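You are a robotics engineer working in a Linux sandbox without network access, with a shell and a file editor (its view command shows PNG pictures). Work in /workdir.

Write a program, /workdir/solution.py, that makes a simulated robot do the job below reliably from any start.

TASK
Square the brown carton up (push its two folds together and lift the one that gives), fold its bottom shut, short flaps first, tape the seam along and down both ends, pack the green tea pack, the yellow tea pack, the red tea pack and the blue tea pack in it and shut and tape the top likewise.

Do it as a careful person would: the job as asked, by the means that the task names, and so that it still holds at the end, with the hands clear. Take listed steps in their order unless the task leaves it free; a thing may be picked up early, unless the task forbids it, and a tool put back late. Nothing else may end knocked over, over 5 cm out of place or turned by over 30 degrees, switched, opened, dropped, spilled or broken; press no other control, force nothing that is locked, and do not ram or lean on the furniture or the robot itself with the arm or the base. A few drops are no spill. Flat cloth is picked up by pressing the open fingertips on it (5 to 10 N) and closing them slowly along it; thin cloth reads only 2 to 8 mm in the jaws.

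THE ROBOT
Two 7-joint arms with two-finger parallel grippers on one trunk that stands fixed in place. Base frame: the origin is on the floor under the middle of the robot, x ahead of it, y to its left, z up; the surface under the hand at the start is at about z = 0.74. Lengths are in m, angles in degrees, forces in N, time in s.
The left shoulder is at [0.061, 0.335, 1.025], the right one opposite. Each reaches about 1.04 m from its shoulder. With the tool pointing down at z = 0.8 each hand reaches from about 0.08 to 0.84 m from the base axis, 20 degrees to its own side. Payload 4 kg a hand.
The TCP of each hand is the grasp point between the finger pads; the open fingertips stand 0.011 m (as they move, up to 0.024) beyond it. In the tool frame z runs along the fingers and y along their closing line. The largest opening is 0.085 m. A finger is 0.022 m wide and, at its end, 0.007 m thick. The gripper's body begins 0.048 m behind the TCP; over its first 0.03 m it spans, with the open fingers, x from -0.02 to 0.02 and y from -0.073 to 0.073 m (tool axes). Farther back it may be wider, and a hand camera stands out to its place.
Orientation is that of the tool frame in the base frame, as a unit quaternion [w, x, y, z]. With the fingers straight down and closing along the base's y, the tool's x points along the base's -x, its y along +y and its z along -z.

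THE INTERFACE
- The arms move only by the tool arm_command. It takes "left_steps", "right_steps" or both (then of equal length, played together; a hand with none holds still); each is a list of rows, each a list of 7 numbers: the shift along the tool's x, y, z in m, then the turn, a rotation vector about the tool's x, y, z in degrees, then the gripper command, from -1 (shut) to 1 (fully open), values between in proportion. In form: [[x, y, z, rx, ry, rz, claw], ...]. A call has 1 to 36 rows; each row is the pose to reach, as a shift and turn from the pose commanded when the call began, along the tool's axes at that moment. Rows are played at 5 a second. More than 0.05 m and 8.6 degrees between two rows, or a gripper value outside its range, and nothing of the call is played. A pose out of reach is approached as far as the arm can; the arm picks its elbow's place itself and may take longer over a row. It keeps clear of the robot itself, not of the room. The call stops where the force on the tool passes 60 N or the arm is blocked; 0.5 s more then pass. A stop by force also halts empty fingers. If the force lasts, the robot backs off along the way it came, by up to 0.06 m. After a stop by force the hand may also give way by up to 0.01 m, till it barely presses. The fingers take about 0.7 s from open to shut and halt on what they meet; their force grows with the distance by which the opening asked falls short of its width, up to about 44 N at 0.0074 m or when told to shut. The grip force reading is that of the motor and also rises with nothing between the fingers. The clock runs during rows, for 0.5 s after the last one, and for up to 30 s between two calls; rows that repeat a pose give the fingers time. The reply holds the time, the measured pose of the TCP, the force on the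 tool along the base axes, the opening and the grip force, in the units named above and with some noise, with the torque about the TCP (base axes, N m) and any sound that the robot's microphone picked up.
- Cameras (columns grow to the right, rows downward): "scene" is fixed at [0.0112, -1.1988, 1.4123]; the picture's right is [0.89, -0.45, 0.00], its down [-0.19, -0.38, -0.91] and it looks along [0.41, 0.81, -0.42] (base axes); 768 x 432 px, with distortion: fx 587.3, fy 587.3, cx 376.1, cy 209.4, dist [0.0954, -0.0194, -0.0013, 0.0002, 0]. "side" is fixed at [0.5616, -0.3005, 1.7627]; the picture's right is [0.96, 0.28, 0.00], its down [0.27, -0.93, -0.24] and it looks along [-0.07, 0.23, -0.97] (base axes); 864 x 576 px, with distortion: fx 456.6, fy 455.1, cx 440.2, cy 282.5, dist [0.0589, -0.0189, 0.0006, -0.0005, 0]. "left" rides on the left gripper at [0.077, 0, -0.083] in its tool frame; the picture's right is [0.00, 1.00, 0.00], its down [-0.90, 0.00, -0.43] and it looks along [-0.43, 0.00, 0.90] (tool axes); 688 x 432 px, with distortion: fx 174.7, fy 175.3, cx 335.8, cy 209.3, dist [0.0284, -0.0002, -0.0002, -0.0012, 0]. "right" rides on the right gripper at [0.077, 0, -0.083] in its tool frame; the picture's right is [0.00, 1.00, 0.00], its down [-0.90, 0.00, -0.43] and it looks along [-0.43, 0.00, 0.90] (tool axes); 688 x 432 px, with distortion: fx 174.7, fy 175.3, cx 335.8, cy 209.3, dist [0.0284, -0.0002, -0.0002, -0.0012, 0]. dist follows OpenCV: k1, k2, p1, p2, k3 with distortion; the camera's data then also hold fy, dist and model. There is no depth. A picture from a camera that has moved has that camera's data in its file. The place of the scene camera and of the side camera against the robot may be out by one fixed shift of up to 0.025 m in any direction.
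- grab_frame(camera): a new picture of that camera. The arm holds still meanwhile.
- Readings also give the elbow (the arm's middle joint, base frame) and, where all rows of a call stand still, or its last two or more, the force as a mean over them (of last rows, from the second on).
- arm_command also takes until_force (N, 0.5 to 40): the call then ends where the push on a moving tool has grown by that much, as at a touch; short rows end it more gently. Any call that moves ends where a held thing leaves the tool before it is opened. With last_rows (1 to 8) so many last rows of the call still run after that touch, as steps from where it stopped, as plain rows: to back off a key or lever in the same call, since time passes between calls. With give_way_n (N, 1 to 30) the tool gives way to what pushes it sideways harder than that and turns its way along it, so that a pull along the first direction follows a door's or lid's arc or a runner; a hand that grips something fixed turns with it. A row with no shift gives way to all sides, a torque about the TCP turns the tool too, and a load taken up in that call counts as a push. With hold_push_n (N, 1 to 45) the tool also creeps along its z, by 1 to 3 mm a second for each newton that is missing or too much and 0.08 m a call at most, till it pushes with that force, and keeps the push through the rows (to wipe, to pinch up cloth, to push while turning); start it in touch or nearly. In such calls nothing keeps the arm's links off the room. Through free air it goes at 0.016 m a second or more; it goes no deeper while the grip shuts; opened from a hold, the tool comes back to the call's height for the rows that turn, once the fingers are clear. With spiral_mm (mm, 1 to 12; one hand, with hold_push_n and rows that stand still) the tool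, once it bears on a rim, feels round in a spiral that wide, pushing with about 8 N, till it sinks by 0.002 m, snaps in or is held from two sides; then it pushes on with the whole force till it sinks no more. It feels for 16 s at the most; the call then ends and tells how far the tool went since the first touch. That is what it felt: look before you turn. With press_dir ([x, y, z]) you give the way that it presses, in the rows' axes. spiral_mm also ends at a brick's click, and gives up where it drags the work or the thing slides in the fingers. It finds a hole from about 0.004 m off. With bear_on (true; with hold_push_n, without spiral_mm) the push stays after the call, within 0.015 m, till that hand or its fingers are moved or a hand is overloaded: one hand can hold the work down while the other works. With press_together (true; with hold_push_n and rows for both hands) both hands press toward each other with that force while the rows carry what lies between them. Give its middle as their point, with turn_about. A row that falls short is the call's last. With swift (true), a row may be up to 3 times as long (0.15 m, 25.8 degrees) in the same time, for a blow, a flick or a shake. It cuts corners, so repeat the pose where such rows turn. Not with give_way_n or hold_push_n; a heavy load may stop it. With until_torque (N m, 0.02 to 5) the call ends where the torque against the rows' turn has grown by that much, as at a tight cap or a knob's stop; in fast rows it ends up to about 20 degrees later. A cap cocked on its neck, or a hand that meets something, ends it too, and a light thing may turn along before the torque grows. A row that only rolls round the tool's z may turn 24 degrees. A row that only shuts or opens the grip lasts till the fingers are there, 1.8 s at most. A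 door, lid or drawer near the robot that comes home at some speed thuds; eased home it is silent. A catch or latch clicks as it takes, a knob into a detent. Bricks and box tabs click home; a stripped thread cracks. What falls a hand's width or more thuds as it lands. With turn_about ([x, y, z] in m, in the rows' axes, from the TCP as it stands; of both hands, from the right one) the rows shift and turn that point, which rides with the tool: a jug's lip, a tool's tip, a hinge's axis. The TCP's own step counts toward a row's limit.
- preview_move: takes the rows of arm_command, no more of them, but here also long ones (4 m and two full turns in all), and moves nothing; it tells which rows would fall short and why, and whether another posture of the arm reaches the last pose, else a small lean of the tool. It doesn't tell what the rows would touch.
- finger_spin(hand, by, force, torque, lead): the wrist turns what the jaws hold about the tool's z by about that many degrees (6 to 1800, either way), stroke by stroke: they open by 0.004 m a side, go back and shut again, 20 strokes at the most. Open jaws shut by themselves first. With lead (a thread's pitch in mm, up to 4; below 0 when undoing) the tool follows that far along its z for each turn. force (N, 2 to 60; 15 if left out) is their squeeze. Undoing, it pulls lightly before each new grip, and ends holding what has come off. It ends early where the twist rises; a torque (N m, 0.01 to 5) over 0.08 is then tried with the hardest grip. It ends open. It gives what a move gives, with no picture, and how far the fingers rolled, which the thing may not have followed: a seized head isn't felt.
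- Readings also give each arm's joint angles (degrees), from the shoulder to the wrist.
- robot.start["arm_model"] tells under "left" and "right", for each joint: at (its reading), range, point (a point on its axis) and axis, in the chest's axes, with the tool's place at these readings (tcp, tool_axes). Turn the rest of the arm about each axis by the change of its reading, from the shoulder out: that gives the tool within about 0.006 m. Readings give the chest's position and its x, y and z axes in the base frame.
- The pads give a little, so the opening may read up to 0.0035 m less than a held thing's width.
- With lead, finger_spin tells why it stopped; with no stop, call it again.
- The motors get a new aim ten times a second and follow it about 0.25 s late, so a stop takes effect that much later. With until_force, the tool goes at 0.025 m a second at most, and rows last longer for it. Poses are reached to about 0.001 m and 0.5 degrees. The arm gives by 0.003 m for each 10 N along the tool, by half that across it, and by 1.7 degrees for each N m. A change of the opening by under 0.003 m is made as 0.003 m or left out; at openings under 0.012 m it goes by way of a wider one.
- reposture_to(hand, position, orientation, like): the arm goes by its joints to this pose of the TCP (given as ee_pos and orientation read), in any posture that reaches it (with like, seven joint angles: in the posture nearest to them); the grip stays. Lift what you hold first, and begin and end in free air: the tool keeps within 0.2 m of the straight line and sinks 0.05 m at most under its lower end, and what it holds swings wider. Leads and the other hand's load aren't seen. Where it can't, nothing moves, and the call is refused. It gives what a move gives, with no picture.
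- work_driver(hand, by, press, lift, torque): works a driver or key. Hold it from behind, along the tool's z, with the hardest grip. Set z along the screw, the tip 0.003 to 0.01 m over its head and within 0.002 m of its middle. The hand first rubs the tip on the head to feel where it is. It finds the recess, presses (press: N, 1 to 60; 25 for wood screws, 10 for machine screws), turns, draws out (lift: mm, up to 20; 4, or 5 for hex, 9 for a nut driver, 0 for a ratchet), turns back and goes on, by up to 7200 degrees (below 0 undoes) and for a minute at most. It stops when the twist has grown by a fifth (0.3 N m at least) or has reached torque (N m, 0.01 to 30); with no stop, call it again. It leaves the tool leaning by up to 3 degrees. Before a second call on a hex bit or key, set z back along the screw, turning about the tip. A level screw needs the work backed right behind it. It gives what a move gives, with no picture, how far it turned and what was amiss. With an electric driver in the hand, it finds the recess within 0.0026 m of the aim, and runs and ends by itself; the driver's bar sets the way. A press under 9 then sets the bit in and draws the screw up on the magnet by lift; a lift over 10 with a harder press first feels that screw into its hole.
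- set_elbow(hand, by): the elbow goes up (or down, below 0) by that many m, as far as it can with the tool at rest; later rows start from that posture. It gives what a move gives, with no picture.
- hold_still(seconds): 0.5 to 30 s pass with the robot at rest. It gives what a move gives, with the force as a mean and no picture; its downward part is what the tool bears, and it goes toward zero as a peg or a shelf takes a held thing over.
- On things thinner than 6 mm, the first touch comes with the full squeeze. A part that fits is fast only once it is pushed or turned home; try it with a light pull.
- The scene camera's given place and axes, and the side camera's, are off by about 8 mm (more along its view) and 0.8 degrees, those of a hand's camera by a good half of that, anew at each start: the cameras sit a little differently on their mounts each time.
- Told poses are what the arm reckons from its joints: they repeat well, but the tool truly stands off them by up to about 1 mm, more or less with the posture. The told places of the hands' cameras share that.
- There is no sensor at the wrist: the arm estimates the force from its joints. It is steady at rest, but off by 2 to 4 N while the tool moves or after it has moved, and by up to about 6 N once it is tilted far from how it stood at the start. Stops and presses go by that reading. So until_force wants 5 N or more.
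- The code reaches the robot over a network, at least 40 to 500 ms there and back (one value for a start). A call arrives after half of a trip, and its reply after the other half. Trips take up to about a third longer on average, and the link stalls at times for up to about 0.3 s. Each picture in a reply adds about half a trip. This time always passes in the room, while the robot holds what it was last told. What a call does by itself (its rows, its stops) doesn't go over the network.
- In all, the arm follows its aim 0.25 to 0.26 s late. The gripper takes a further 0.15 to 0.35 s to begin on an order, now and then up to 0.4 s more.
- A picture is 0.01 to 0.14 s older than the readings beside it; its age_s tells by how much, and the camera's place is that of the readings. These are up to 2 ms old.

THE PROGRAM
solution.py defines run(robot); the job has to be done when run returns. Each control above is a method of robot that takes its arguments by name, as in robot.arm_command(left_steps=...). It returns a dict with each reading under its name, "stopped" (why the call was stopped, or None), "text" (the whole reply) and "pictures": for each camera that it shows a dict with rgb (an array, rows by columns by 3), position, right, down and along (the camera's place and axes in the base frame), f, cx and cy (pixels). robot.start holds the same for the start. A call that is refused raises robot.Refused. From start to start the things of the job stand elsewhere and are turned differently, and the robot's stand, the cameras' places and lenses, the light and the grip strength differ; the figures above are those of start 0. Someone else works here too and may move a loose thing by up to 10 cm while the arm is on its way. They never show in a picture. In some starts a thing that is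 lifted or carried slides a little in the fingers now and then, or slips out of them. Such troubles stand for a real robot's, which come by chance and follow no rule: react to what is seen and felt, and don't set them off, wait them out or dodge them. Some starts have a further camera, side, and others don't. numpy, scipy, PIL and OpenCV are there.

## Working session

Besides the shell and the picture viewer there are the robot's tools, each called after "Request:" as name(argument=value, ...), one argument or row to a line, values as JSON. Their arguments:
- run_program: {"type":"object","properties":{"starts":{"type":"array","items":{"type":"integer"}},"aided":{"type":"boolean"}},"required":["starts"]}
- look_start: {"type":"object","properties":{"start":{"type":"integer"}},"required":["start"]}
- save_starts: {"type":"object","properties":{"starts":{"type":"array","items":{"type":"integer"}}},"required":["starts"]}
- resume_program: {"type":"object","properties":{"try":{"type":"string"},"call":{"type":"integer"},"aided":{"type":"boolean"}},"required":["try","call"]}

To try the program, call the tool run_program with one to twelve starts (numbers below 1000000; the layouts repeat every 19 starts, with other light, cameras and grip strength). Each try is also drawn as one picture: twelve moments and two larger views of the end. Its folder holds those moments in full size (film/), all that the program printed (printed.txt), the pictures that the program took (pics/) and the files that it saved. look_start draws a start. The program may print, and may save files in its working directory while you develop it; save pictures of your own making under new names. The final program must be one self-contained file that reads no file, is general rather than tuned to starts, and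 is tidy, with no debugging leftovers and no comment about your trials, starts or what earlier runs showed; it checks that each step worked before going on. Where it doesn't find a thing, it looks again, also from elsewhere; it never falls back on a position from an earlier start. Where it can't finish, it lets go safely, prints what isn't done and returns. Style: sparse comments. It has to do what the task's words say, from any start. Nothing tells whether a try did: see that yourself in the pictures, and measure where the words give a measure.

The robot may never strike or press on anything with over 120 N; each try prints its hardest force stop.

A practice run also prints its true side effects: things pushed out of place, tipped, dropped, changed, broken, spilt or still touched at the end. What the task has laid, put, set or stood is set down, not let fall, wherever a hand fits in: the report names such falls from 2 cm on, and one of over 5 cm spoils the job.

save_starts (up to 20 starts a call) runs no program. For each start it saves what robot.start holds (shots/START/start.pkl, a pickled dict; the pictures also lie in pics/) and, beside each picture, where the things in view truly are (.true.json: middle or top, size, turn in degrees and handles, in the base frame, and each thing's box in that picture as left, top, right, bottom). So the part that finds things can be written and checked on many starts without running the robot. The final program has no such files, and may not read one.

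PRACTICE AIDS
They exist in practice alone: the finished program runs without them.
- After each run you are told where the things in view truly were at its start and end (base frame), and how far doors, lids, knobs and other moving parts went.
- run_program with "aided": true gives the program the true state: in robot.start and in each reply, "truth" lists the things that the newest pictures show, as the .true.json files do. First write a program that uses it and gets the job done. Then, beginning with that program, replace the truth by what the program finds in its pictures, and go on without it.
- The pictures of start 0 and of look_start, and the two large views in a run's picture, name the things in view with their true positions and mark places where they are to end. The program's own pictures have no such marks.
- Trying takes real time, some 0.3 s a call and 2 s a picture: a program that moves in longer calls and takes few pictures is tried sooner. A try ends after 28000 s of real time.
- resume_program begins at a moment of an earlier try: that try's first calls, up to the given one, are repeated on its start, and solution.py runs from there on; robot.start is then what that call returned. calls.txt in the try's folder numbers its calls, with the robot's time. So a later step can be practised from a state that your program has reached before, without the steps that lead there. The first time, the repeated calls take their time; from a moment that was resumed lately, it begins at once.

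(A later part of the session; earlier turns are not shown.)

Request:
run_program(
  starts=[134,135,136,137,138,139],
)

```text
start 134: the program ran to its end; ended at 772 s after 361 calls; force stops 0; side effects: none; picture: runs/073_start134/film.png
truly, at the start (base frame, m): brown carton middle [0.535, -0.214, 0.742], turned -98.0 degrees; tea pack middle [0.434, -0.024, 0.78], turned -58.0 degrees; brown carton inside top [0.49, -0.208, 0.813], turned -98.0 degrees; tea pack middle [0.413, 0.08, 0.78], turned -121.0 degrees; tea pack middle [0.553, -0.009, 0.78], turned 153.0 degrees; tea pack middle [0.554, 0.093, 0.78], turned 49.0 degrees; brown carton back bottom flap middle [0.43, -0.341, 0.751], turned to 0.0 degrees (shut 90.0, open 0.0); brown carton back wall middle [0.516, -0.353, 0.751], turned to 178.0 degrees (shut 90.0, open 0.0); brown carton back top flap middle [0.602, -0.364, 0.751], turned to 0.0 degrees (shut 90.0, open 0.0); brown carton front bottom flap middle [0.449, -0.203, 0.742], turned to 0.0 degrees (shut 90.0, open 0.0); brown carton left bottom flap middle [0.457, -0.173, 0.748], turned to 0.0 degrees (shut 90.0, open 0.0); brown carton left wall middle [0.539, -0.184, 0.748], turned to 2.0 degrees (shut 90.0, open 0.0); brown carton front top flap middle [0.62, -0.226, 0.742], turned to 0.0 degrees (shut 90.0, open 0.0); brown carton left top flap middle [0.62, -0.195, 0.748], turned to 0.0 degrees (shut 90.0, open 0.0); red tape gun middle [0.69, -0.56, 0.769], turned -8.0 degrees
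truly, at the end (base frame, m): brown carton middle [0.511, -0.282, 0.792], turned -163.0 degrees; tea pack middle [0.549, -0.226, 0.787], turned 18.0 degrees; brown carton inside top [0.49, -0.213, 0.748], turned -163.0 degrees; tea pack middle [0.453, -0.257, 0.787], turned -163.0 degrees; tea pack middle [0.53, -0.163, 0.787], turned -163.0 degrees; tea pack middle [0.438, -0.199, 0.787], turned -162.0 degrees; brown carton left top flap middle [0.553, -0.194, 0.839], turned to 90.0 degrees (shut 90.0, open 0.0); brown carton right top flap middle [0.427, -0.233, 0.839], turned to 90.0 degrees (shut 90.0, open 0.0); brown carton back top flap middle [0.479, -0.179, 0.843], turned to 90.3 degrees (shut 90.0, open 0.0); brown carton front top flap middle [0.501, -0.248, 0.843], turned to 90.3 degrees (shut 90.0, open 0.0); brown carton right wall middle [0.392, -0.243, 0.792], turned to 89.9 degrees (shut 90.0, open 0.0); brown carton left wall middle [0.587, -0.183, 0.792], turned to 89.9 degrees (shut 90.0, open 0.0); brown carton back wall middle [0.468, -0.145, 0.792], turned to 90.1 degrees (shut 90.0, open 0.0); brown carton left bottom flap middle [0.553, -0.194, 0.745], turned to 89.7 degrees (shut 90.0, open 0.0); carton leaflet middle [0.804, -0.121, 0.873], turned -71.0 degrees; brown carton back bottom flap middle [0.479, -0.179, 0.742], turned to 90.0 degrees (shut 90.0, open 0.0)
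truly, parts that move: brown carton back bottom flap turns from 90 (shut) to 0 (open) degrees: 0 at the start, 0 to 90.3 on the way, 90 at the end; brown carton back wall turns from 90 (shut) to 0 (open) degrees: 178 at the start, 45 to 178 on the way, 90.1 at the end; brown carton back top flap turns from 90 (shut) to 0 (open) degrees: 0 at the start, -0.6 to 90.3 on the way, 90.3 at the end; brown carton front bottom flap turns from 90 (shut) to 0 (open) degrees: 0 at the start, 0 to 90.3 on the way, 90 at the end; brown carton left bottom flap turns from 90 (shut) to 0 (open) degrees: 0 at the start, 0 to 90 on the way, 89.7 at the end; brown carton left wall turns from 90 (shut) to 0 (open) degrees: 2 at the start, 2 to 135 on the way, 89.9 at the end; brown carton front top flap turns from 90 (shut) to 0 (open) degrees: 0 at the start, -0.2 to 90.3 on the way, 90.3 at the end; brown carton left top flap turns from 90 (shut) to 0 (open) degrees: 0 at the start, -4.4 to 90.8 on the way, 90 at the end
The carton is packed and taped.

start 135: the program ran to its end; ended at 926 s after 485 calls; force stops 0; side effects: none; picture: runs/073_start135/film.png
truly, at the start (base frame, m): brown carton middle [0.506, -0.21, 0.742], turned -109.0 degrees; tea pack middle [0.45, 0.047, 0.78], turned -92.0 degrees; brown carton inside top [0.464, -0.195, 0.814], turned -109.0 degrees; tea pack middle [0.428, 0.142, 0.78], turned 43.0 degrees; tea pack middle [0.615, 0.017, 0.78], turned -89.0 degrees; tea pack middle [0.557, 0.148, 0.78], turned -167.0 degrees; brown carton left bottom flap middle [0.437, -0.154, 0.748], turned to 0.0 degrees (shut 90.0, open 0.0); brown carton front bottom flap middle [0.424, -0.182, 0.742], turned to -0.0 degrees (shut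 90.0, open 0.0); brown carton back bottom flap middle [0.379, -0.314, 0.751], turned to 0.0 degrees (shut 90.0, open 0.0); brown carton left wall middle [0.515, -0.181, 0.748], turned to 2.0 degrees (shut 90.0, open 0.0); brown carton back wall middle [0.461, -0.342, 0.751], turned to 178.0 degrees (shut 90.0, open 0.0); brown carton right bottom flap middle [0.373, -0.344, 0.744], turned to -0.0 degrees (shut 90.0, open 0.0); brown carton left top flap middle [0.594, -0.208, 0.748], turned to 0.0 degrees (shut 90.0, open 0.0); brown carton front top flap middle [0.588, -0.237, 0.742], turned to -0.0 degrees (shut 90.0, open 0.0); brown carton back top flap middle [0.542, -0.37, 0.751], turned to 0.0 degrees (shut 90.0, open 0.0)
truly, at the end (base frame, m): brown carton middle [0.477, -0.266, 0.792], turned -155.0 degrees; tea pack middle [0.509, -0.207, 0.787], turned -154.0 degrees; brown carton inside top [0.446, -0.201, 0.748], turned -155.0 degrees; tea pack middle [0.417, -0.25, 0.787], turned 25.0 degrees; tea pack middle [0.48, -0.149, 0.787], turned 24.0 degrees; tea pack middle [0.389, -0.191, 0.787], turned 24.0 degrees; brown carton right top flap middle [0.386, -0.23, 0.839], turned to 90.0 degrees (shut 90.0, open 0.0); brown carton left top flap middle [0.506, -0.173, 0.839], turned to 90.0 degrees (shut 90.0, open 0.0); brown carton back top flap middle [0.431, -0.169, 0.843], turned to 90.3 degrees (shut 90.0, open 0.0); brown carton front top flap middle [0.462, -0.234, 0.843], turned to 90.3 degrees (shut 90.0, open 0.0); brown carton right wall middle [0.354, -0.245, 0.792], turned to 89.9 degrees (shut 90.0, open 0.0); brown carton left wall middle [0.538, -0.158, 0.792], turned to 89.9 degrees (shut 90.0, open 0.0); brown carton back wall middle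 [0.416, -0.136, 0.792], turned to 90.1 degrees (shut 90.0, open 0.0); brown carton left bottom flap middle [0.506, -0.173, 0.745], turned to 89.7 degrees (shut 90.0, open 0.0); brown carton back bottom flap middle [0.431, -0.169, 0.742], turned to 90.0 degrees (shut 90.0, open 0.0); brown carton front bottom flap middle [0.462, -0.234, 0.742], turned to 90.0 degrees (shut 90.0, open 0.0)
truly, parts that move: brown carton left bottom flap turns from 90 (shut) to 0 (open) degrees: 0 at the start, 0 to 90 on the way, 89.7 at the end; brown carton front bottom flap turns from 90 (shut) to 0 (open) degrees: -0 at the start, -0.1 to 90.3 on the way, 90 at the end; brown carton back bottom flap turns from 90 (shut) to 0 (open) degrees: 0 at the start, 0 to 90.3 on the way, 90 at the end; brown carton left wall turns from 90 (shut) to 0 (open) degrees: 2 at the start, 2 to 135 on the way, 89.9 at the end; brown carton back wall turns from 90 (shut) to 0 (open) degrees: 178 at the start, 45 to 178 on the way, 90.1 at the end; brown carton right bottom flap turns from 90 (shut) to 0 (open) degrees: -0 at the start, -0 to 90 on the way, 89.7 at the end; brown carton left top flap turns from 90 (shut) to 0 (open) degrees: 0 at the start, -3.4 to 90 on the way, 90 at the end; brown carton front top flap turns from 90 (shut) to 0 (open) degrees: -0 at the start, -0.4 to 90.3 on the way, 90.3 at the end
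stow: the green tea pack slipped out of the fingers
stow: the blue tea pack slipped out of the fingers
The carton is packed and taped.

start 136: the program ran to its end; ended at 884 s after 406 calls; force stops 0; side effects: none; picture: runs/073_start136/film.png
truly, at the start (base frame, m): brown carton middle [0.536, -0.111, 0.742], turned -84.0 degrees; tea pack middle [0.38, 0.045, 0.78], turned -107.0 degrees; brown carton inside top [0.492, -0.116, 0.814], turned -84.0 degrees; tea pack middle [0.52, 0.156, 0.78], turned -60.0 degrees; tea pack middle [0.515, 0.067, 0.78], turned -6.0 degrees; tea pack middle [0.685, 0.135, 0.78], turned -105.0 degrees; brown carton left bottom flap middle [0.451, -0.089, 0.748], turned to 0.0 degrees (shut 90.0, open 0.0); brown carton front bottom flap middle [0.45, -0.12, 0.742], turned to -0.0 degrees (shut 90.0, open 0.0); brown carton back bottom flap middle [0.464, -0.259, 0.751], turned to 0.0 degrees (shut 90.0, open 0.0); brown carton left wall middle [0.533, -0.081, 0.748], turned to 2.0 degrees (shut 90.0, open 0.0); brown carton back wall middle [0.55, -0.25, 0.751], turned to 178.0 degrees (shut 90.0, open 0.0); brown carton right bottom flap middle [0.471, -0.288, 0.744], turned to -0.0 degrees (shut 90.0, open 0.0); brown carton right wall middle [0.553, -0.281, 0.744], turned to 2.0 degrees (shut 90.0, open 0.0); brown carton left top flap middle [0.615, -0.073, 0.748], turned to 0.0 degrees (shut 90.0, open 0.0); brown carton front top flap middle [0.622, -0.103, 0.742], turned to -0.0 degrees (shut 90.0, open 0.0); brown carton back top flap middle [0.636, -0.242, 0.751], turned to 0.0 degrees (shut 90.0, open 0.0)
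truly, at the end (base frame, m): brown carton middle [0.477, -0.265, 0.792], turned -155.0 degrees; tea pack middle [0.508, -0.208, 0.787], turned -155.0 degrees; brown carton inside top [0.446, -0.2, 0.748], turned -155.0 degrees; tea pack middle [0.416, -0.248, 0.787], turned 24.0 degrees; tea pack middle [0.479, -0.149, 0.787], turned -155.0 degrees; tea pack middle [0.39, -0.191, 0.787], turned 26.0 degrees; brown carton left top flap middle [0.506, -0.171, 0.839], turned to 90.0 degrees (shut 90.0, open 0.0); brown carton right top flap middle [0.386, -0.228, 0.839], turned to 90.0 degrees (shut 90.0, open 0.0); brown carton back top flap middle [0.43, -0.167, 0.843], turned to 90.3 degrees (shut 90.0, open 0.0); brown carton front top flap middle [0.462, -0.232, 0.843], turned to 90.3 degrees (shut 90.0, open 0.0); brown carton right wall middle [0.354, -0.243, 0.792], turned to 89.9 degrees (shut 90.0, open 0.0); brown carton left wall middle [0.538, -0.156, 0.792], turned to 89.9 degrees (shut 90.0, open 0.0); brown carton back wall middle [0.415, -0.135, 0.792], turned to 90.1 degrees (shut 90.0, open 0.0); brown carton left bottom flap middle [0.506, -0.171, 0.745], turned to 89.7 degrees (shut 90.0, open 0.0); brown carton back bottom flap middle [0.43, -0.167, 0.742], turned to 90.0 degrees (shut 90.0, open 0.0); brown carton front bottom flap middle [0.462, -0.232, 0.742], turned to 90.0 degrees (shut 90.0, open 0.0)
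truly, parts that move: brown carton left bottom flap turns from 90 (shut) to 0 (open) degrees: 0 at the start, 0 to 90 on the way, 89.7 at the end; brown carton front bottom flap turns from 90 (shut) to 0 (open) degrees: -0 at the start, -0.3 to 90.3 on the way, 90 at the end; brown carton back bottom flap turns from 90 (shut) to 0 (open) degrees: 0 at the start, 0 to 90.3 on the way, 90 at the end; brown carton left wall turns from 90 (shut) to 0 (open) degrees: 2 at the start, 2 to 135 on the way, 89.9 at the end; brown carton back wall turns from 90 (shut) to 0 (open) degrees: 178 at the start, 45 to 178 on the way, 90.1 at the end; brown carton right bottom flap turns from 90 (shut) to 0 (open) degrees: -0 at the start, -0.1 to 90 on the way, 89.7 at the end; brown carton right wall turns from 90 (shut) to 0 (open) degrees: 2 at the start, 2 to 135 on the way, 89.9 at the end; brown carton left top flap turns from 90 (shut) to 0 (open) degrees: 0 at the start, -5.8 to 90.4 on the way, 90 at the end
The carton is packed and taped.

start 137: the program ran to its end; ended at 851 s after 406 calls; force stops 0; side effects: none; picture: runs/073_start137/film.png
truly, at the start (base frame, m): brown carton middle [0.486, -0.102, 0.742], turned -72.0 degrees; tea pack middle [0.525, 0.117, 0.78], turned 69.0 degrees; brown carton inside top [0.444, -0.115, 0.813], turned -72.0 degrees; tea pack middle [0.464, 0.214, 0.78], turned -102.0 degrees; tea pack middle [0.431, 0.081, 0.78], turned -73.0 degrees; tea pack middle [0.744, 0.189, 0.78], turned -65.0 degrees; brown carton back wall middle [0.528, -0.235, 0.751], turned to 178.0 degrees (shut 90.0, open 0.0); brown carton back bottom flap middle [0.446, -0.261, 0.751], turned to 0.0 degrees (shut 90.0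, open 0.0); brown carton right wall middle [0.537, -0.264, 0.744], turned to 2.0 degrees (shut 90.0, open 0.0); brown carton back top flap middle [0.611, -0.209, 0.751], turned to 0.0 degrees (shut 90.0, open 0.0); brown carton right bottom flap middle [0.459, -0.289, 0.744], turned to -0.0 degrees (shut 90.0, open 0.0); brown carton right top flap middle [0.616, -0.239, 0.744], turned to -0.0 degrees (shut 90.0, open 0.0); brown carton left wall middle [0.477, -0.073, 0.748], turned to 2.0 degrees (shut 90.0, open 0.0); brown carton front bottom flap middle [0.404, -0.128, 0.742], turned to 0.0 degrees (shut 90.0, open 0.0); brown carton left bottom flap middle [0.398, -0.098, 0.748], turned to 0.0 degrees (shut 90.0, open 0.0); brown carton front top flap middle [0.568, -0.076, 0.742], turned to 0.0 degrees (shut 90.0, open 0.0)
truly, at the end (base frame, m): brown carton middle [0.522, -0.269, 0.792], turned -162.0 degrees; tea pack middle [0.56, -0.213, 0.787], turned 18.0 degrees; brown carton inside top [0.501, -0.2, 0.748], turned -162.0 degrees; tea pack middle [0.466, -0.246, 0.787], turned -163.0 degrees; tea pack middle [0.541, -0.152, 0.787], turned 17.0 degrees; tea pack middle [0.446, -0.184, 0.787], turned 18.0 degrees; brown carton left top flap middle [0.563, -0.18, 0.839], turned to 90.0 degrees (shut 90.0, open 0.0); brown carton right top flap middle [0.437, -0.22, 0.839], turned to 90.0 degrees (shut 90.0, open 0.0); brown carton back top flap middle [0.489, -0.166, 0.843], turned to 90.3 degrees (shut 90.0, open 0.0); brown carton front top flap middle [0.511, -0.235, 0.843], turned to 90.3 degrees (shut 90.0, open 0.0); brown carton left wall middle [0.597, -0.169, 0.792], turned to 89.9 degrees (shut 90.0, open 0.0); brown carton right wall middle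 [0.403, -0.231, 0.792], turned to 89.9 degrees (shut 90.0, open 0.0); brown carton back wall middle [0.479, -0.132, 0.792], turned to 90.1 degrees (shut 90.0, open 0.0); brown carton left bottom flap middle [0.563, -0.18, 0.745], turned to 89.7 degrees (shut 90.0, open 0.0); carton leaflet middle [0.809, -0.147, 0.873], turned -83.0 degrees; brown carton back bottom flap middle [0.489, -0.166, 0.742], turned to 90.0 degrees (shut 90.0, open 0.0)
truly, parts that move: brown carton back wall turns from 90 (shut) to 0 (open) degrees: 178 at the start, 45 to 178 on the way, 90.1 at the end; brown carton back bottom flap turns from 90 (shut) to 0 (open) degrees: 0 at the start, 0 to 90.3 on the way, 90 at the end; brown carton right wall turns from 90 (shut) to 0 (open) degrees: 2 at the start, 2 to 135 on the way, 89.9 at the end; brown carton back top flap turns from 90 (shut) to 0 (open) degrees: 0 at the start, -0.4 to 90.3 on the way, 90.3 at the end; brown carton right bottom flap turns from 90 (shut) to 0 (open) degrees: -0 at the start, -0 to 90 on the way, 89.7 at the end; brown carton right top flap turns from 90 (shut) to 0 (open) degrees: -0 at the start, -3.8 to 90.4 on the way, 90 at the end; brown carton left wall turns from 90 (shut) to 0 (open) degrees: 2 at the start, 2 to 135 on the way, 89.9 at the end; brown carton front bottom flap turns from 90 (shut) to 0 (open) degrees: 0 at the start, 0 to 90.3 on the way, 90 at the end
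The carton is packed and taped.

start 138: the program ran to its end; ended at 822 s after 430 calls; force stops 0; side effects: none; picture: runs/073_start138/film.png
truly, at the start (base frame, m): brown carton middle [0.502, -0.096, 0.742], turned -72.0 degrees; tea pack middle [0.699, 0.227, 0.78], turned 80.0 degrees; brown carton inside top [0.459, -0.111, 0.814], turned -72.0 degrees; tea pack middle [0.715, 0.12, 0.78], turned -53.0 degrees; tea pack middle [0.537, 0.082, 0.78], turned -58.0 degrees; tea pack middle [0.628, 0.119, 0.78], turned -90.0 degrees; brown carton back wall middle [0.546, -0.229, 0.751], turned to 178.0 degrees (shut 90.0, open 0.0); brown carton back bottom flap middle [0.464, -0.256, 0.751], turned to 0.0 degrees (shut 90.0, open 0.0); brown carton right wall middle [0.555, -0.258, 0.744], turned to 2.0 degrees (shut 90.0, open 0.0); brown carton right bottom flap middle [0.477, -0.284, 0.744], turned to -0.0 degrees (shut 90.0, open 0.0); brown carton back top flap middle [0.628, -0.202, 0.751], turned to 0.0 degrees (shut 90.0, open 0.0); brown carton front bottom flap middle [0.42, -0.124, 0.742], turned to -0.0 degrees (shut 90.0, open 0.0); brown carton right top flap middle [0.634, -0.232, 0.744], turned to -0.0 degrees (shut 90.0, open 0.0); brown carton left wall middle [0.492, -0.068, 0.748], turned to 2.0 degrees (shut 90.0, open 0.0); brown carton left bottom flap middle [0.414, -0.094, 0.748], turned to 0.0 degrees (shut 90.0, open 0.0); brown carton front top flap middle [0.584, -0.069, 0.742], turned to -0.0 degrees (shut 90.0, open 0.0)
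truly, at the end (base frame, m): brown carton middle [0.517, -0.27, 0.792], turned -162.0 degrees; tea pack middle [0.555, -0.214, 0.787], turned 19.0 degrees; brown carton inside top [0.495, -0.201, 0.748], turned -162.0 degrees; tea pack middle [0.461, -0.247, 0.787], turned -161.0 degrees; tea pack middle [0.534, -0.151, 0.787], turned -162.0 degrees; tea pack middle [0.441, -0.184, 0.787], turned 19.0 degrees; brown carton right top flap middle [0.432, -0.222, 0.839], turned to 90.0 degrees (shut 90.0, open 0.0); brown carton left top flap middle [0.558, -0.181, 0.839], turned to 90.0 degrees (shut 90.0, open 0.0); brown carton back top flap middle [0.484, -0.167, 0.843], turned to 90.3 degrees (shut 90.0, open 0.0); brown carton front top flap middle [0.506, -0.236, 0.843], turned to 90.3 degrees (shut 90.0, open 0.0); brown carton right wall middle [0.398, -0.233, 0.792], turned to 89.9 degrees (shut 90.0, open 0.0); brown carton left wall middle [0.592, -0.17, 0.792], turned to 89.9 degrees (shut 90.0, open 0.0); brown carton back wall middle [0.473, -0.133, 0.792], turned to 90.1 degrees (shut 90.0, open 0.0); brown carton left bottom flap middle [0.558, -0.181, 0.745], turned to 89.7 degrees (shut 90.0, open 0.0); brown carton front bottom flap middle [0.506, -0.236, 0.742], turned to 90.0 degrees (shut 90.0, open 0.0); brown carton back bottom flap middle [0.484, -0.167, 0.742], turned to 90.0 degrees (shut 90.0, open 0.0)
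truly, parts that move: brown carton back wall turns from 90 (shut) to 0 (open) degrees: 178 at the start, 45 to 178 on the way, 90.1 at the end; brown carton back bottom flap turns from 90 (shut) to 0 (open) degrees: 0 at the start, 0 to 90.3 on the way, 90 at the end; brown carton right wall turns from 90 (shut) to 0 (open) degrees: 2 at the start, 2 to 135 on the way, 89.9 at the end; brown carton right bottom flap turns from 90 (shut) to 0 (open) degrees: -0 at the start, -0 to 90 on the way, 89.7 at the end; brown carton back top flap turns from 90 (shut) to 0 (open) degrees: 0 at the start, -0.5 to 90.3 on the way, 90.3 at the end; brown carton front bottom flap turns from 90 (shut) to 0 (open) degrees: -0 at the start, -0.5 to 90.3 on the way, 90 at the end; brown carton right top flap turns from 90 (shut) to 0 (open) degrees: -0 at the start, -3.2 to 90.7 on the way, 90 at the end; brown carton left wall turns from 90 (shut) to 0 (open) degrees: 2 at the start, 2 to 135 on the way, 89.9 at the end
The carton is packed and taped.

start 139: the program ran to its end; ended at 968 s after 464 calls; force stops 0; side effects: none; picture: runs/073_start139/film.png
truly, at the start (base frame, m): brown carton middle [0.386, -0.087, 0.742], turned -63.0 degrees; tea pack middle [0.391, 0.116, 0.78], turned -120.0 degrees; brown carton inside top [0.346, -0.108, 0.813], turned -63.0 degrees; tea pack middle [0.511, 0.087, 0.78], turned 50.0 degrees; tea pack middle [0.291, 0.179, 0.78], turned -124.0 degrees; tea pack middle [0.543, 0.205, 0.78], turned -74.0 degrees; brown carton back wall middle [0.45, -0.211, 0.751], turned to 178.0 degrees (shut 90.0, open 0.0); brown carton back top flap middle [0.527, -0.172, 0.751], turned to 0.0 degrees (shut 90.0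, open 0.0); brown carton back bottom flap middle [0.374, -0.251, 0.751], turned to 0.0 degrees (shut 90.0, open 0.0); brown carton right wall middle [0.464, -0.238, 0.744], turned to 2.0 degrees (shut 90.0, open 0.0); brown carton left wall middle [0.372, -0.061, 0.748], turned to 2.0 degrees (shut 90.0, open 0.0); brown carton right top flap middle [0.537, -0.2, 0.744], turned to -0.0 degrees (shut 90.0, open 0.0); brown carton right bottom flap middle [0.391, -0.276, 0.744], turned to -0.0 degrees (shut 90.0, open 0.0); brown carton front top flap middle [0.463, -0.048, 0.742], turned to 0.0 degrees (shut 90.0, open 0.0); brown carton front bottom flap middle [0.309, -0.127, 0.742], turned to 0.0 degrees (shut 90.0, open 0.0); brown carton left top flap middle [0.445, -0.023, 0.748], turned to 0.0 degrees (shut 90.0, open 0.0)
truly, at the end (base frame, m): brown carton middle [0.456, -0.262, 0.792], turned -151.0 degrees; tea pack middle [0.481, -0.2, 0.787], turned -149.0 degrees; brown carton inside top [0.42, -0.2, 0.748], turned -151.0 degrees; tea pack middle [0.395, -0.249, 0.787], turned 30.0 degrees; tea pack middle [0.45, -0.145, 0.787], turned 29.0 degrees; tea pack middle [0.363, -0.196, 0.787], turned 30.0 degrees; brown carton left top flap middle [0.478, -0.167, 0.839], turned to 90.0 degrees (shut 90.0, open 0.0); brown carton right top flap middle [0.363, -0.232, 0.839], turned to 90.0 degrees (shut 90.0, open 0.0); brown carton back top flap middle [0.402, -0.168, 0.843], turned to 90.3 degrees (shut 90.0, open 0.0); brown carton front top flap middle [0.438, -0.231, 0.843], turned to 90.3 degrees (shut 90.0, open 0.0); brown carton right wall middle [0.332, -0.25, 0.792], turned to 89.9 degrees (shut 90.0, open 0.0); brown carton left wall middle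 [0.509, -0.149, 0.792], turned to 89.9 degrees (shut 90.0, open 0.0); brown carton back wall middle [0.385, -0.137, 0.792], turned to 90.1 degrees (shut 90.0, open 0.0); brown carton left bottom flap middle [0.478, -0.167, 0.745], turned to 89.7 degrees (shut 90.0, open 0.0); brown carton back bottom flap middle [0.402, -0.168, 0.742], turned to 90.0 degrees (shut 90.0, open 0.0); brown carton front bottom flap middle [0.438, -0.231, 0.742], turned to 90.0 degrees (shut 90.0, open 0.0)
truly, parts that move: brown carton back wall turns from 90 (shut) to 0 (open) degrees: 178 at the start, 45 to 178 on the way, 90.1 at the end; brown carton back top flap turns from 90 (shut) to 0 (open) degrees: 0 at the start, -0.3 to 90.4 on the way, 90.3 at the end; brown carton back bottom flap turns from 90 (shut) to 0 (open) degrees: 0 at the start, 0 to 90.3 on the way, 90 at the end; brown carton right wall turns from 90 (shut) to 0 (open) degrees: 2 at the start, 2 to 135 on the way, 89.9 at the end; brown carton left wall turns from 90 (shut) to 0 (open) degrees: 2 at the start, 2 to 135 on the way, 89.9 at the end; brown carton right top flap turns from 90 (shut) to 0 (open) degrees: -0 at the start, -3 to 90.2 on the way, 90 at the end; brown carton right bottom flap turns from 90 (shut) to 0 (open) degrees: -0 at the start, -0 to 90 on the way, 89.7 at the end; brown carton front top flap turns from 90 (shut) to 0 (open) degrees: 0 at the start, -0.5 to 90.3 on the way, 90.3 at the end
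stow: the blue tea pack slipped out of the fingers
stow: the blue tea pack is not where it was
The carton is packed and taped.
```

Request:
run_program(
  starts=[140,141,142,143,144,146],
)

```text
start 140: the program ran to its end; ended at 1149 s after 560 calls; force stops 0; side effects: none; picture: runs/074_start140/film.png
truly, at the start (base frame, m): brown carton middle [0.39, -0.14, 0.742], turned -86.0 degrees; tea pack middle [0.436, 0.027, 0.78], turned 42.0 degrees; brown carton inside top [0.346, -0.143, 0.813], turned -86.0 degrees; tea pack middle [0.563, 0.136, 0.78], turned 78.0 degrees; tea pack middle [0.562, 0.031, 0.78], turned -90.0 degrees; tea pack middle [0.331, 0.082, 0.78], turned 162.0 degrees; brown carton back top flap middle [0.487, -0.272, 0.751], turned to 0.0 degrees (shut 90.0, open 0.0); brown carton back wall middle [0.401, -0.279, 0.751], turned to 178.0 degrees (shut 90.0, open 0.0); brown carton right top flap middle [0.486, -0.303, 0.744], turned to -0.0 degrees (shut 90.0, open 0.0); brown carton right wall middle [0.404, -0.309, 0.744], turned to 2.0 degrees (shut 90.0, open 0.0); brown carton back bottom flap middle [0.315, -0.286, 0.751], turned to 0.0 degrees (shut 90.0, open 0.0); brown carton front top flap middle [0.477, -0.133, 0.742], turned to 0.0 degrees (shut 90.0, open 0.0); brown carton right bottom flap middle [0.322, -0.315, 0.744], turned to -0.0 degrees (shut 90.0, open 0.0); brown carton left top flap middle [0.47, -0.103, 0.748], turned to 0.0 degrees (shut 90.0, open 0.0); carton leaflet middle [0.734, -0.183, 0.873], turned -86.0 degrees; brown carton left wall middle [0.388, -0.11, 0.748], turned to 2.0 degrees (shut 90.0, open 0.0)
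truly, at the end (base frame, m): brown carton middle [0.501, -0.238, 0.792], turned -98.0 degrees; tea pack middle [0.469, -0.18, 0.787], turned 83.0 degrees; brown carton inside top [0.43, -0.228, 0.748], turned -98.0 degrees; tea pack middle [0.455, -0.281, 0.787], turned -99.0 degrees; tea pack middle [0.506, 0.042, 0.766], turned 1.0 degrees; tea pack middle [0.331, 0.082, 0.78], turned 162.0 degrees; brown carton left top flap middle [0.444, -0.126, 0.875], turned to -1.4 degrees (shut 90.0, open 0.0); brown carton left wall middle [0.444, -0.127, 0.792], turned to 89.9 degrees (shut 90.0, open 0.0); brown carton left bottom flap middle [0.439, -0.163, 0.746], turned to 89.9 degrees (shut 90.0, open 0.0); brown carton front top flap middle [0.5, -0.238, 0.879], turned to 1.0 degrees (shut 90.0, open 0.0); brown carton back top flap middle [0.36, -0.218, 0.879], turned to 1.3 degrees (shut 90.0, open 0.0); brown carton back wall middle [0.359, -0.218, 0.792], turned to 90.1 degrees (shut 90.0, open 0.0); carton leaflet middle [0.734, -0.183, 0.873], turned -86.0 degrees; brown carton front bottom flap middle [0.466, -0.233, 0.742], turned to 90.2 degrees (shut 90.0, open 0.0); brown carton back bottom flap middle [0.394, -0.223, 0.742], turned to 90.2 degrees (shut 90.0, open 0.0); brown carton right top flap middle [0.416, -0.33, 0.875], turned to -1.4 degrees (shut 90.0, open 0.0)
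truly, parts that move: brown carton back top flap turns from 90 (shut) to 0 (open) degrees: 0 at the start, -0.6 to 3.4 on the way, 1.3 at the end; brown carton back wall turns from 90 (shut) to 0 (open) degrees: 178 at the start, 45 to 178 on the way, 90.1 at the end; brown carton right top flap turns from 90 (shut) to 0 (open) degrees: -0 at the start, -3.1 to -0 on the way, -1.4 at the end; brown carton right wall turns from 90 (shut) to 0 (open) degrees: 2 at the start, 2 to 135 on the way, 89.9 at the end; brown carton back bottom flap turns from 90 (shut) to 0 (open) degrees: 0 at the start, 0 to 90.3 on the way, 90.2 at the end; brown carton front top flap turns from 90 (shut) to 0 (open) degrees: 0 at the start, -1.4 to 1.8 on the way, 1 at the end; brown carton right bottom flap turns from 90 (shut) to 0 (open) degrees: -0 at the start, -0.1 to 90.1 on the way, 89.9 at the end; brown carton left top flap turns from 90 (shut) to 0 (open) degrees: 0 at the start, -3.8 to 0.3 on the way, -1.4 at the end
clear_way: the green tea pack slipped out of the fingers
tape: the right arm found no way to its next posture
stow: the green tea pack slipped out of the fingers
stow: the yellow tea pack slipped out of the fingers
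stow: the red tea pack slipped out of the fingers
stow: a pose was out of reach
stow: a pose was out of reach
stow: a pose was out of reach
stow: a pose was out of reach
stow: a pose was out of reach
stow: a pose was out of reach
stow: a pose was out of reach
stow: a pose was out of reach
stow: a pose was out of reach
stow: a pose was out of reach
stow: a pose was out of reach
stow: a pose was out of reach
stow: a pose was out of reach
stow: a pose was out of reach
stow: a pose was out of reach
stow: a pose was out of reach
stow: a pose was out of reach
stow: a pose was out of reach
stow: a pose was out of reach
stow: a pose was out of reach
stow: a pose was out of reach
stow: a pose was out of reach
Not done: packing the red tea pack, packing the blue tea pack, folding its top, taping its top

start 141: the program ran to its end; ended at 730 s after 388 calls; force stops 0; side effects: none; picture: runs/074_start141/film.png
truly, at the start (base frame, m): brown carton middle [0.47, -0.116, 0.742], turned -56.0 degrees; tea pack middle [0.364, 0.209, 0.78], turned -108.0 degrees; brown carton inside top [0.433, -0.141, 0.813], turned -56.0 degrees; tea pack middle [0.483, 0.196, 0.78], turned -98.0 degrees; tea pack middle [0.405, 0.079, 0.78], turned 103.0 degrees; tea pack middle [0.581, 0.118, 0.78], turned 6.0 degrees; brown carton left wall middle [0.453, -0.091, 0.748], turned to 2.0 degrees (shut 90.0, open 0.0); brown carton left bottom flap middle [0.385, -0.138, 0.748], turned to 0.0 degrees (shut 90.0, open 0.0); brown carton left top flap middle [0.521, -0.045, 0.748], turned to 0.0 degrees (shut 90.0, open 0.0); brown carton front bottom flap middle [0.399, -0.165, 0.742], turned to 0.0 degrees (shut 90.0, open 0.0); brown carton front top flap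 middle [0.541, -0.068, 0.742], turned to 0.0 degrees (shut 90.0, open 0.0); brown carton back wall middle [0.549, -0.232, 0.751], turned to 178.0 degrees (shut 90.0, open 0.0); brown carton back bottom flap middle [0.477, -0.28, 0.751], turned to 0.0 degrees (shut 90.0, open 0.0); brown carton back top flap middle [0.62, -0.183, 0.751], turned to 0.0 degrees (shut 90.0, open 0.0); brown carton right wall middle [0.566, -0.257, 0.744], turned to 2.0 degrees (shut 90.0, open 0.0); brown carton right bottom flap middle [0.498, -0.303, 0.744], turned to -0.0 degrees (shut 90.0, open 0.0)
truly, at the end (base frame, m): brown carton middle [0.477, -0.267, 0.792], turned -155.0 degrees; tea pack middle [0.509, -0.208, 0.787], turned -155.0 degrees; brown carton inside top [0.446, -0.202, 0.748], turned -155.0 degrees; tea pack middle [0.417, -0.25, 0.787], turned -155.0 degrees; tea pack middle [0.479, -0.149, 0.787], turned -155.0 degrees; tea pack middle [0.39, -0.193, 0.787], turned -154.0 degrees; brown carton right top flap middle [0.386, -0.231, 0.839], turned to 90.0 degrees (shut 90.0, open 0.0); brown carton left top flap middle [0.506, -0.174, 0.839], turned to 90.0 degrees (shut 90.0, open 0.0); brown carton back top flap middle [0.431, -0.169, 0.843], turned to 90.3 degrees (shut 90.0, open 0.0); brown carton front top flap middle [0.462, -0.235, 0.843], turned to 90.3 degrees (shut 90.0, open 0.0); brown carton right wall middle [0.354, -0.246, 0.792], turned to 89.9 degrees (shut 90.0, open 0.0); brown carton left wall middle [0.538, -0.158, 0.792], turned to 89.9 degrees (shut 90.0, open 0.0); brown carton back wall middle [0.415, -0.137, 0.792], turned to 90.1 degrees (shut 90.0, open 0.0); brown carton left bottom flap middle [0.506, -0.174, 0.745], turned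 to 89.7 degrees (shut 90.0, open 0.0); brown carton front bottom flap middle [0.462, -0.235, 0.742], turned to 90.0 degrees (shut 90.0, open 0.0); brown carton back bottom flap middle [0.431, -0.169, 0.742], turned to 90.0 degrees (shut 90.0, open 0.0)
truly, parts that move: brown carton left wall turns from 90 (shut) to 0 (open) degrees: 2 at the start, 2 to 135 on the way, 89.9 at the end; brown carton left bottom flap turns from 90 (shut) to 0 (open) degrees: 0 at the start, 0 to 90 on the way, 89.7 at the end; brown carton left top flap turns from 90 (shut) to 0 (open) degrees: 0 at the start, -3.4 to 90 on the way, 90 at the end; brown carton front bottom flap turns from 90 (shut) to 0 (open) degrees: 0 at the start, -0.1 to 90.3 on the way, 90 at the end; brown carton front top flap turns from 90 (shut) to 0 (open) degrees: 0 at the start, -1.1 to 90.4 on the way, 90.3 at the end; brown carton back wall turns from 90 (shut) to 0 (open) degrees: 178 at the start, 45 to 178 on the way, 90.1 at the end; brown carton back bottom flap turns from 90 (shut) to 0 (open) degrees: 0 at the start, 0 to 90.3 on the way, 90 at the end; brown carton back top flap turns from 90 (shut) to 0 (open) degrees: 0 at the start, -0.7 to 90.3 on the way, 90.3 at the end
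The carton is packed and taped.

start 142: the program ran to its end; ended at 747 s after 398 calls; force stops 0; side effects: none; picture: runs/074_start142/film.png
truly, at the start (base frame, m): brown carton middle [0.556, -0.137, 0.742], turned -115.0 degrees; tea pack middle [0.663, 0.195, 0.78], turned 174.0 degrees; brown carton inside top [0.515, -0.118, 0.813], turned -115.0 degrees; tea pack middle [0.409, 0.168, 0.78], turned 3.0 degrees; tea pack middle [0.558, 0.078, 0.78], turned -179.0 degrees; tea pack middle [0.56, 0.161, 0.78], turned -159.0 degrees; brown carton back wall middle [0.498, -0.264, 0.751], turned to 178.0 degrees (shut 90.0, open 0.0); brown carton left wall middle [0.568, -0.109, 0.748], turned to 2.0 degrees (shut 90.0, open 0.0); brown carton back bottom flap middle [0.419, -0.228, 0.751], turned to 0.0 degrees (shut 90.0, open 0.0); brown carton front bottom flap middle [0.477, -0.101, 0.742], turned to 0.0 degrees (shut 90.0, open 0.0); brown carton left bottom flap middle [0.493, -0.075, 0.748], turned to 0.0 degrees (shut 90.0, open 0.0); brown carton right wall middle [0.485, -0.291, 0.744], turned to 2.0 degrees (shut 90.0, open 0.0); brown carton back top flap middle [0.576, -0.3, 0.751], turned to 0.0 degrees (shut 90.0, open 0.0); brown carton left top flap middle [0.643, -0.143, 0.748], turned to 0.0 degrees (shut 90.0, open 0.0); brown carton front top flap middle [0.634, -0.172, 0.742], turned to 0.0 degrees (shut 90.0, open 0.0); brown carton right bottom flap middle [0.41, -0.257, 0.744], turned to -0.0 degrees (shut 90.0, open 0.0)
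truly, at the end (base frame, m): brown carton middle [0.518, -0.268, 0.792], turned -162.0 degrees; tea pack middle [0.557, -0.214, 0.787], turned -162.0 degrees; brown carton inside top [0.496, -0.199, 0.748], turned -162.0 degrees; tea pack middle [0.462, -0.243, 0.787], turned 18.0 degrees; tea pack middle [0.534, -0.147, 0.787], turned 18.0 degrees; brown carton left top flap middle [0.558, -0.179, 0.839], turned to 90.0 degrees (shut 90.0, open 0.0); brown carton right top flap middle [0.433, -0.22, 0.839], turned to 90.0 degrees (shut 90.0, open 0.0); brown carton back top flap middle [0.484, -0.165, 0.843], turned to 90.3 degrees (shut 90.0, open 0.0); brown carton front top flap middle [0.507, -0.234, 0.843], turned to 90.3 degrees (shut 90.0, open 0.0); brown carton right wall middle [0.399, -0.231, 0.792], turned to 89.9 degrees (shut 90.0, open 0.0); brown carton left wall middle [0.592, -0.167, 0.792], turned to 89.9 degrees (shut 90.0, open 0.0); brown carton back wall middle [0.473, -0.131, 0.792], turned to 90.1 degrees (shut 90.0, open 0.0); brown carton left bottom flap middle [0.558, -0.179, 0.745], turned to 89.7 degrees (shut 90.0, open 0.0); brown carton right bottom flap middle [0.433, -0.22, 0.745], turned to 89.7 degrees (shut 90.0, open 0.0); brown carton back bottom flap middle [0.484, -0.165, 0.742], turned to 90.0 degrees (shut 90.0, open 0.0); brown carton front bottom flap middle [0.507, -0.234, 0.742], turned to 90.0 degrees (shut 90.0, open 0.0)
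truly, parts that move: brown carton back wall turns from 90 (shut) to 0 (open) degrees: 178 at the start, 45 to 178 on the way, 90.1 at the end; brown carton left wall turns from 90 (shut) to 0 (open) degrees: 2 at the start, 2 to 135 on the way, 89.9 at the end; brown carton back bottom flap turns from 90 (shut) to 0 (open) degrees: 0 at the start, 0 to 90.3 on the way, 90 at the end; brown carton front bottom flap turns from 90 (shut) to 0 (open) degrees: 0 at the start, -0.2 to 90.3 on the way, 90 at the end; brown carton left bottom flap turns from 90 (shut) to 0 (open) degrees: 0 at the start, 0 to 90 on the way, 89.7 at the end; brown carton right wall turns from 90 (shut) to 0 (open) degrees: 2 at the start, 2 to 135 on the way, 89.9 at the end; brown carton back top flap turns from 90 (shut) to 0 (open) degrees: 0 at the start, -0.5 to 90.3 on the way, 90.3 at the end; brown carton left top flap turns from 90 (shut) to 0 (open) degrees: 0 at the start, -4.7 to 90 on the way, 90 at the end
The carton is packed and taped.

start 143: the program ran to its end; ended at 731 s after 366 calls; force stops 0; side effects: none; picture: runs/074_start143/film.png
truly, at the start (base frame, m): brown carton middle [0.399, -0.103, 0.742], turned -87.0 degrees; tea pack middle [0.385, 0.061, 0.78], turned 150.0 degrees; brown carton inside top [0.354, -0.105, 0.814], turned -87.0 degrees; tea pack middle [0.325, 0.159, 0.78], turned 108.0 degrees; tea pack middle [0.577, 0.078, 0.78], turned -155.0 degrees; tea pack middle [0.488, 0.126, 0.78], turned -97.0 degrees; brown carton back top flap middle [0.491, -0.239, 0.751], turned to 0.0 degrees (shut 90.0, open 0.0); brown carton back wall middle [0.405, -0.243, 0.751], turned to 178.0 degrees (shut 90.0, open 0.0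); brown carton front top flap middle [0.485, -0.099, 0.742], turned to -0.0 degrees (shut 90.0, open 0.0); brown carton left top flap middle [0.479, -0.069, 0.748], turned to 0.0 degrees (shut 90.0, open 0.0); brown carton back bottom flap middle [0.319, -0.247, 0.751], turned to 0.0 degrees (shut 90.0, open 0.0); brown carton left wall middle [0.397, -0.073, 0.748], turned to 2.0 degrees (shut 90.0, open 0.0); carton leaflet middle [0.79, -0.174, 0.873], turned -78.0 degrees; brown carton front bottom flap middle [0.312, -0.107, 0.742], turned to -0.0 degrees (shut 90.0, open 0.0); brown carton left bottom flap middle [0.315, -0.077, 0.748], turned to 0.0 degrees (shut 90.0, open 0.0); red tape gun middle [0.535, -0.529, 0.769], turned 17.0 degrees
truly, at the end (base frame, m): brown carton middle [0.454, -0.262, 0.792], turned -150.0 degrees; tea pack middle [0.482, -0.203, 0.787], turned -151.0 degrees; brown carton inside top [0.419, -0.2, 0.748], turned -150.0 degrees; tea pack middle [0.394, -0.25, 0.787], turned 29.0 degrees; tea pack middle [0.449, -0.148, 0.787], turned 29.0 degrees; tea pack middle [0.361, -0.196, 0.787], turned 30.0 degrees; brown carton left top flap middle [0.477, -0.167, 0.839], turned to 90.0 degrees (shut 90.0, open 0.0); brown carton right top flap middle [0.361, -0.233, 0.839], turned to 90.0 degrees (shut 90.0, open 0.0); brown carton back top flap middle [0.401, -0.168, 0.843], turned to 90.3 degrees (shut 90.0, open 0.0); brown carton front top flap middle [0.437, -0.231, 0.843], turned to 90.3 degrees (shut 90.0, open 0.0); brown carton right wall middle [0.33, -0.25, 0.792], turned to 89.9 degrees (shut 90.0, open 0.0); brown carton left wall middle [0.508, -0.15, 0.792], turned to 89.9 degrees (shut 90.0, open 0.0); brown carton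 back wall middle [0.384, -0.137, 0.792], turned to 90.1 degrees (shut 90.0, open 0.0); brown carton left bottom flap middle [0.477, -0.167, 0.745], turned to 89.7 degrees (shut 90.0, open 0.0); brown carton back bottom flap middle [0.401, -0.168, 0.742], turned to 90.0 degrees (shut 90.0, open 0.0); brown carton front bottom flap middle [0.437, -0.231, 0.742], turned to 90.0 degrees (shut 90.0, open 0.0)
truly, parts that move: brown carton back top flap turns from 90 (shut) to 0 (open) degrees: 0 at the start, -0.9 to 90.4 on the way, 90.3 at the end; brown carton back wall turns from 90 (shut) to 0 (open) degrees: 178 at the start, 45 to 178 on the way, 90.1 at the end; brown carton front top flap turns from 90 (shut) to 0 (open) degrees: -0 at the start, -1.1 to 90.3 on the way, 90.3 at the end; brown carton left top flap turns from 90 (shut) to 0 (open) degrees: 0 at the start, -3.2 to 90 on the way, 90 at the end; brown carton back bottom flap turns from 90 (shut) to 0 (open) degrees: 0 at the start, 0 to 90.4 on the way, 90 at the end; brown carton left wall turns from 90 (shut) to 0 (open) degrees: 2 at the start, 2 to 135 on the way, 89.9 at the end; brown carton front bottom flap turns from 90 (shut) to 0 (open) degrees: -0 at the start, -0.2 to 90.4 on the way, 90 at the end; brown carton left bottom flap turns from 90 (shut) to 0 (open) degrees: 0 at the start, 0 to 90 on the way, 89.7 at the end
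The carton is packed and taped.

start 144: the program ran to its end; ended at 799 s after 365 calls; force stops 0; side effects: none; picture: runs/074_start144/film.png
truly, at the start (base frame, m): brown carton middle [0.481, -0.152, 0.742], turned -85.0 degrees; tea pack middle [0.387, 0.043, 0.78], turned -85.0 degrees; brown carton inside top [0.437, -0.156, 0.813], turned -85.0 degrees; tea pack middle [0.508, 0.137, 0.78], turned -33.0 degrees; tea pack middle [0.502, 0.027, 0.78], turned 35.0 degrees; tea pack middle [0.377, 0.143, 0.78], turned 168.0 degrees; brown carton back wall middle [0.493, -0.291, 0.751], turned to 178.0 degrees (shut 90.0, open 0.0); brown carton back bottom flap middle [0.407, -0.299, 0.751], turned to 0.0 degrees (shut 90.0, open 0.0); brown carton right wall middle [0.496, -0.322, 0.744], turned to 2.0 degrees (shut 90.0, open 0.0); brown carton back top flap middle [0.579, -0.284, 0.751], turned to 0.0 degrees (shut 90.0, open 0.0); brown carton right bottom flap middle [0.414, -0.328, 0.744], turned to -0.0 degrees (shut 90.0, open 0.0); brown carton right top flap middle [0.578, -0.314, 0.744], turned to -0.0 degrees (shut 90.0, open 0.0); brown carton left wall middle [0.479, -0.122, 0.748], turned to 2.0 degrees (shut 90.0, open 0.0); brown carton front bottom flap middle [0.395, -0.159, 0.742], turned to 0.0 degrees (shut 90.0, open 0.0); brown carton left bottom flap middle [0.396, -0.129, 0.748], turned to 0.0 degrees (shut 90.0, open 0.0); brown carton front top flap middle [0.567, -0.145, 0.742], turned to 0.0 degrees (shut 90.0, open 0.0)
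truly, at the end (base frame, m): brown carton middle [0.451, -0.264, 0.792], turned -151.0 degrees; tea pack middle [0.479, -0.205, 0.787], turned -151.0 degrees; brown carton inside top [0.416, -0.202, 0.748], turned -151.0 degrees; tea pack middle [0.388, -0.246, 0.787], turned 29.0 degrees; tea pack middle [0.448, -0.15, 0.787], turned -152.0 degrees; tea pack middle [0.357, -0.192, 0.787], turned 30.0 degrees; brown carton right top flap middle [0.359, -0.234, 0.839], turned to 90.0 degrees (shut 90.0, open 0.0); brown carton left top flap middle [0.474, -0.169, 0.839], turned to 90.0 degrees (shut 90.0, open 0.0); brown carton front top flap middle [0.434, -0.233, 0.843], turned to 90.3 degrees (shut 90.0, open 0.0); brown carton back top flap middle [0.399, -0.17, 0.843], turned to 90.3 degrees (shut 90.0, open 0.0); brown carton right wall middle [0.327, -0.251, 0.792], turned to 89.9 degrees (shut 90.0, open 0.0); brown carton left wall middle [0.505, -0.152, 0.792], turned to 89.9 degrees (shut 90.0, open 0.0); brown carton back wall middle [0.381, -0.139, 0.792], turned to 90.1 degrees (shut 90.0, open 0.0); brown carton left bottom flap middle [0.474, -0.169, 0.745], turned to 89.7 degrees (shut 90.0, open 0.0); brown carton front bottom flap middle [0.434, -0.233, 0.742], turned to 90.0 degrees (shut 90.0, open 0.0); brown carton back bottom flap middle [0.399, -0.17, 0.742], turned to 90.0 degrees (shut 90.0, open 0.0)
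truly, parts that move: brown carton back wall turns from 90 (shut) to 0 (open) degrees: 178 at the start, 45 to 178 on the way, 90.1 at the end; brown carton back bottom flap turns from 90 (shut) to 0 (open) degrees: 0 at the start, 0 to 90.3 on the way, 90 at the end; brown carton right wall turns from 90 (shut) to 0 (open) degrees: 2 at the start, 2 to 135 on the way, 89.9 at the end; brown carton back top flap turns from 90 (shut) to 0 (open) degrees: 0 at the start, -0.8 to 90.3 on the way, 90.3 at the end; brown carton right bottom flap turns from 90 (shut) to 0 (open) degrees: -0 at the start, -0 to 90 on the way, 89.7 at the end; brown carton right top flap turns from 90 (shut) to 0 (open) degrees: -0 at the start, -2.9 to 90 on the way, 90 at the end; brown carton left wall turns from 90 (shut) to 0 (open) degrees: 2 at the start, 2 to 135 on the way, 89.9 at the end; brown carton front bottom flap turns from 90 (shut) to 0 (open) degrees: 0 at the start, -0.1 to 90.3 on the way, 90 at the end
The carton is packed and taped.

start 146: the program ran to its end; ended at 776 s after 390 calls; force stops 0; side effects: none; picture: runs/074_start146/film.png
truly, at the start (base frame, m): brown carton middle [0.551, 0.037, 0.742], turned -104.0 degrees; tea pack middle [0.392, 0.096, 0.78], turned -145.0 degrees; brown carton inside top [0.508, 0.048, 0.814], turned -104.0 degrees; tea pack middle [0.278, 0.191, 0.78], turned 13.0 degrees; tea pack middle [0.479, 0.211, 0.78], turned 170.0 degrees; tea pack middle [0.386, 0.208, 0.78], turned -73.0 degrees; brown carton back bottom flap middle [0.433, -0.077, 0.751], turned to 0.0 degrees (shut 90.0, open 0.0); brown carton front bottom flap middle [0.468, 0.059, 0.742], turned to -0.0 degrees (shut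 90.0, open 0.0); brown carton left bottom flap middle [0.479, 0.087, 0.748], turned to 0.0 degrees (shut 90.0, open 0.0); brown carton back wall middle [0.516, -0.098, 0.751], turned to 178.0 degrees (shut 90.0, open 0.0); brown carton left wall middle [0.559, 0.067, 0.748], turned to 2.0 degrees (shut 90.0, open 0.0); brown carton back top flap middle [0.6, -0.12, 0.751], turned to 0.0 degrees (shut 90.0, open 0.0); brown carton front top flap middle [0.635, 0.016, 0.742], turned to -0.0 degrees (shut 90.0, open 0.0); brown carton left top flap middle [0.639, 0.046, 0.748], turned to 0.0 degrees (shut 90.0, open 0.0)
truly, at the end (base frame, m): brown carton middle [0.454, -0.264, 0.792], turned -150.0 degrees; tea pack middle [0.479, -0.201, 0.787], turned -150.0 degrees; brown carton inside top [0.417, -0.202, 0.748], turned -150.0 degrees; tea pack middle [0.392, -0.252, 0.787], turned 30.0 degrees; tea pack middle [0.444, -0.144, 0.787], turned 30.0 degrees; tea pack middle [0.36, -0.199, 0.787], turned 31.0 degrees; brown carton right top flap middle [0.36, -0.236, 0.839], turned to 90.0 degrees (shut 90.0, open 0.0); brown carton left top flap middle [0.474, -0.169, 0.839], turned to 90.0 degrees (shut 90.0, open 0.0); brown carton back top flap middle [0.399, -0.171, 0.843], turned to 90.3 degrees (shut 90.0, open 0.0); brown carton front top flap middle [0.436, -0.233, 0.843], turned to 90.3 degrees (shut 90.0, open 0.0); brown carton right wall middle [0.329, -0.254, 0.792], turned to 89.8 degrees (shut 90.0, open 0.0); brown carton left wall middle [0.505, -0.151, 0.792], turned to 89.8 degrees (shut 90.0, open 0.0); brown carton back wall middle [0.381, -0.14, 0.792], turned to 90.2 degrees (shut 90.0, open 0.0); brown carton left bottom flap middle [0.474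, -0.169, 0.745], turned to 89.7 degrees (shut 90.0, open 0.0); brown carton back bottom flap middle [0.399, -0.171, 0.742], turned to 90.0 degrees (shut 90.0, open 0.0); brown carton front bottom flap middle [0.436, -0.233, 0.742], turned to 90.0 degrees (shut 90.0, open 0.0)
truly, parts that move: brown carton back bottom flap turns from 90 (shut) to 0 (open) degrees: 0 at the start, 0 to 90.4 on the way, 90 at the end; brown carton front bottom flap turns from 90 (shut) to 0 (open) degrees: -0 at the start, -0.2 to 90.3 on the way, 90 at the end; brown carton left bottom flap turns from 90 (shut) to 0 (open) degrees: 0 at the start, 0 to 90 on the way, 89.7 at the end; brown carton back wall turns from 90 (shut) to 0 (open) degrees: 178 at the start, 45 to 178 on the way, 90.2 at the end; brown carton left wall turns from 90 (shut) to 0 (open) degrees: 2 at the start, 2 to 135 on the way, 89.8 at the end; brown carton back top flap turns from 90 (shut) to 0 (open) degrees: 0 at the start, -0.7 to 90.3 on the way, 90.3 at the end; brown carton front top flap turns from 90 (shut) to 0 (open) degrees: -0 at the start, -0.8 to 90.3 on the way, 90.3 at the end; brown carton left top flap turns from 90 (shut) to 0 (open) degrees: 0 at the start, -4 to 90 on the way, 90 at the end
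The carton is packed and taped.
```

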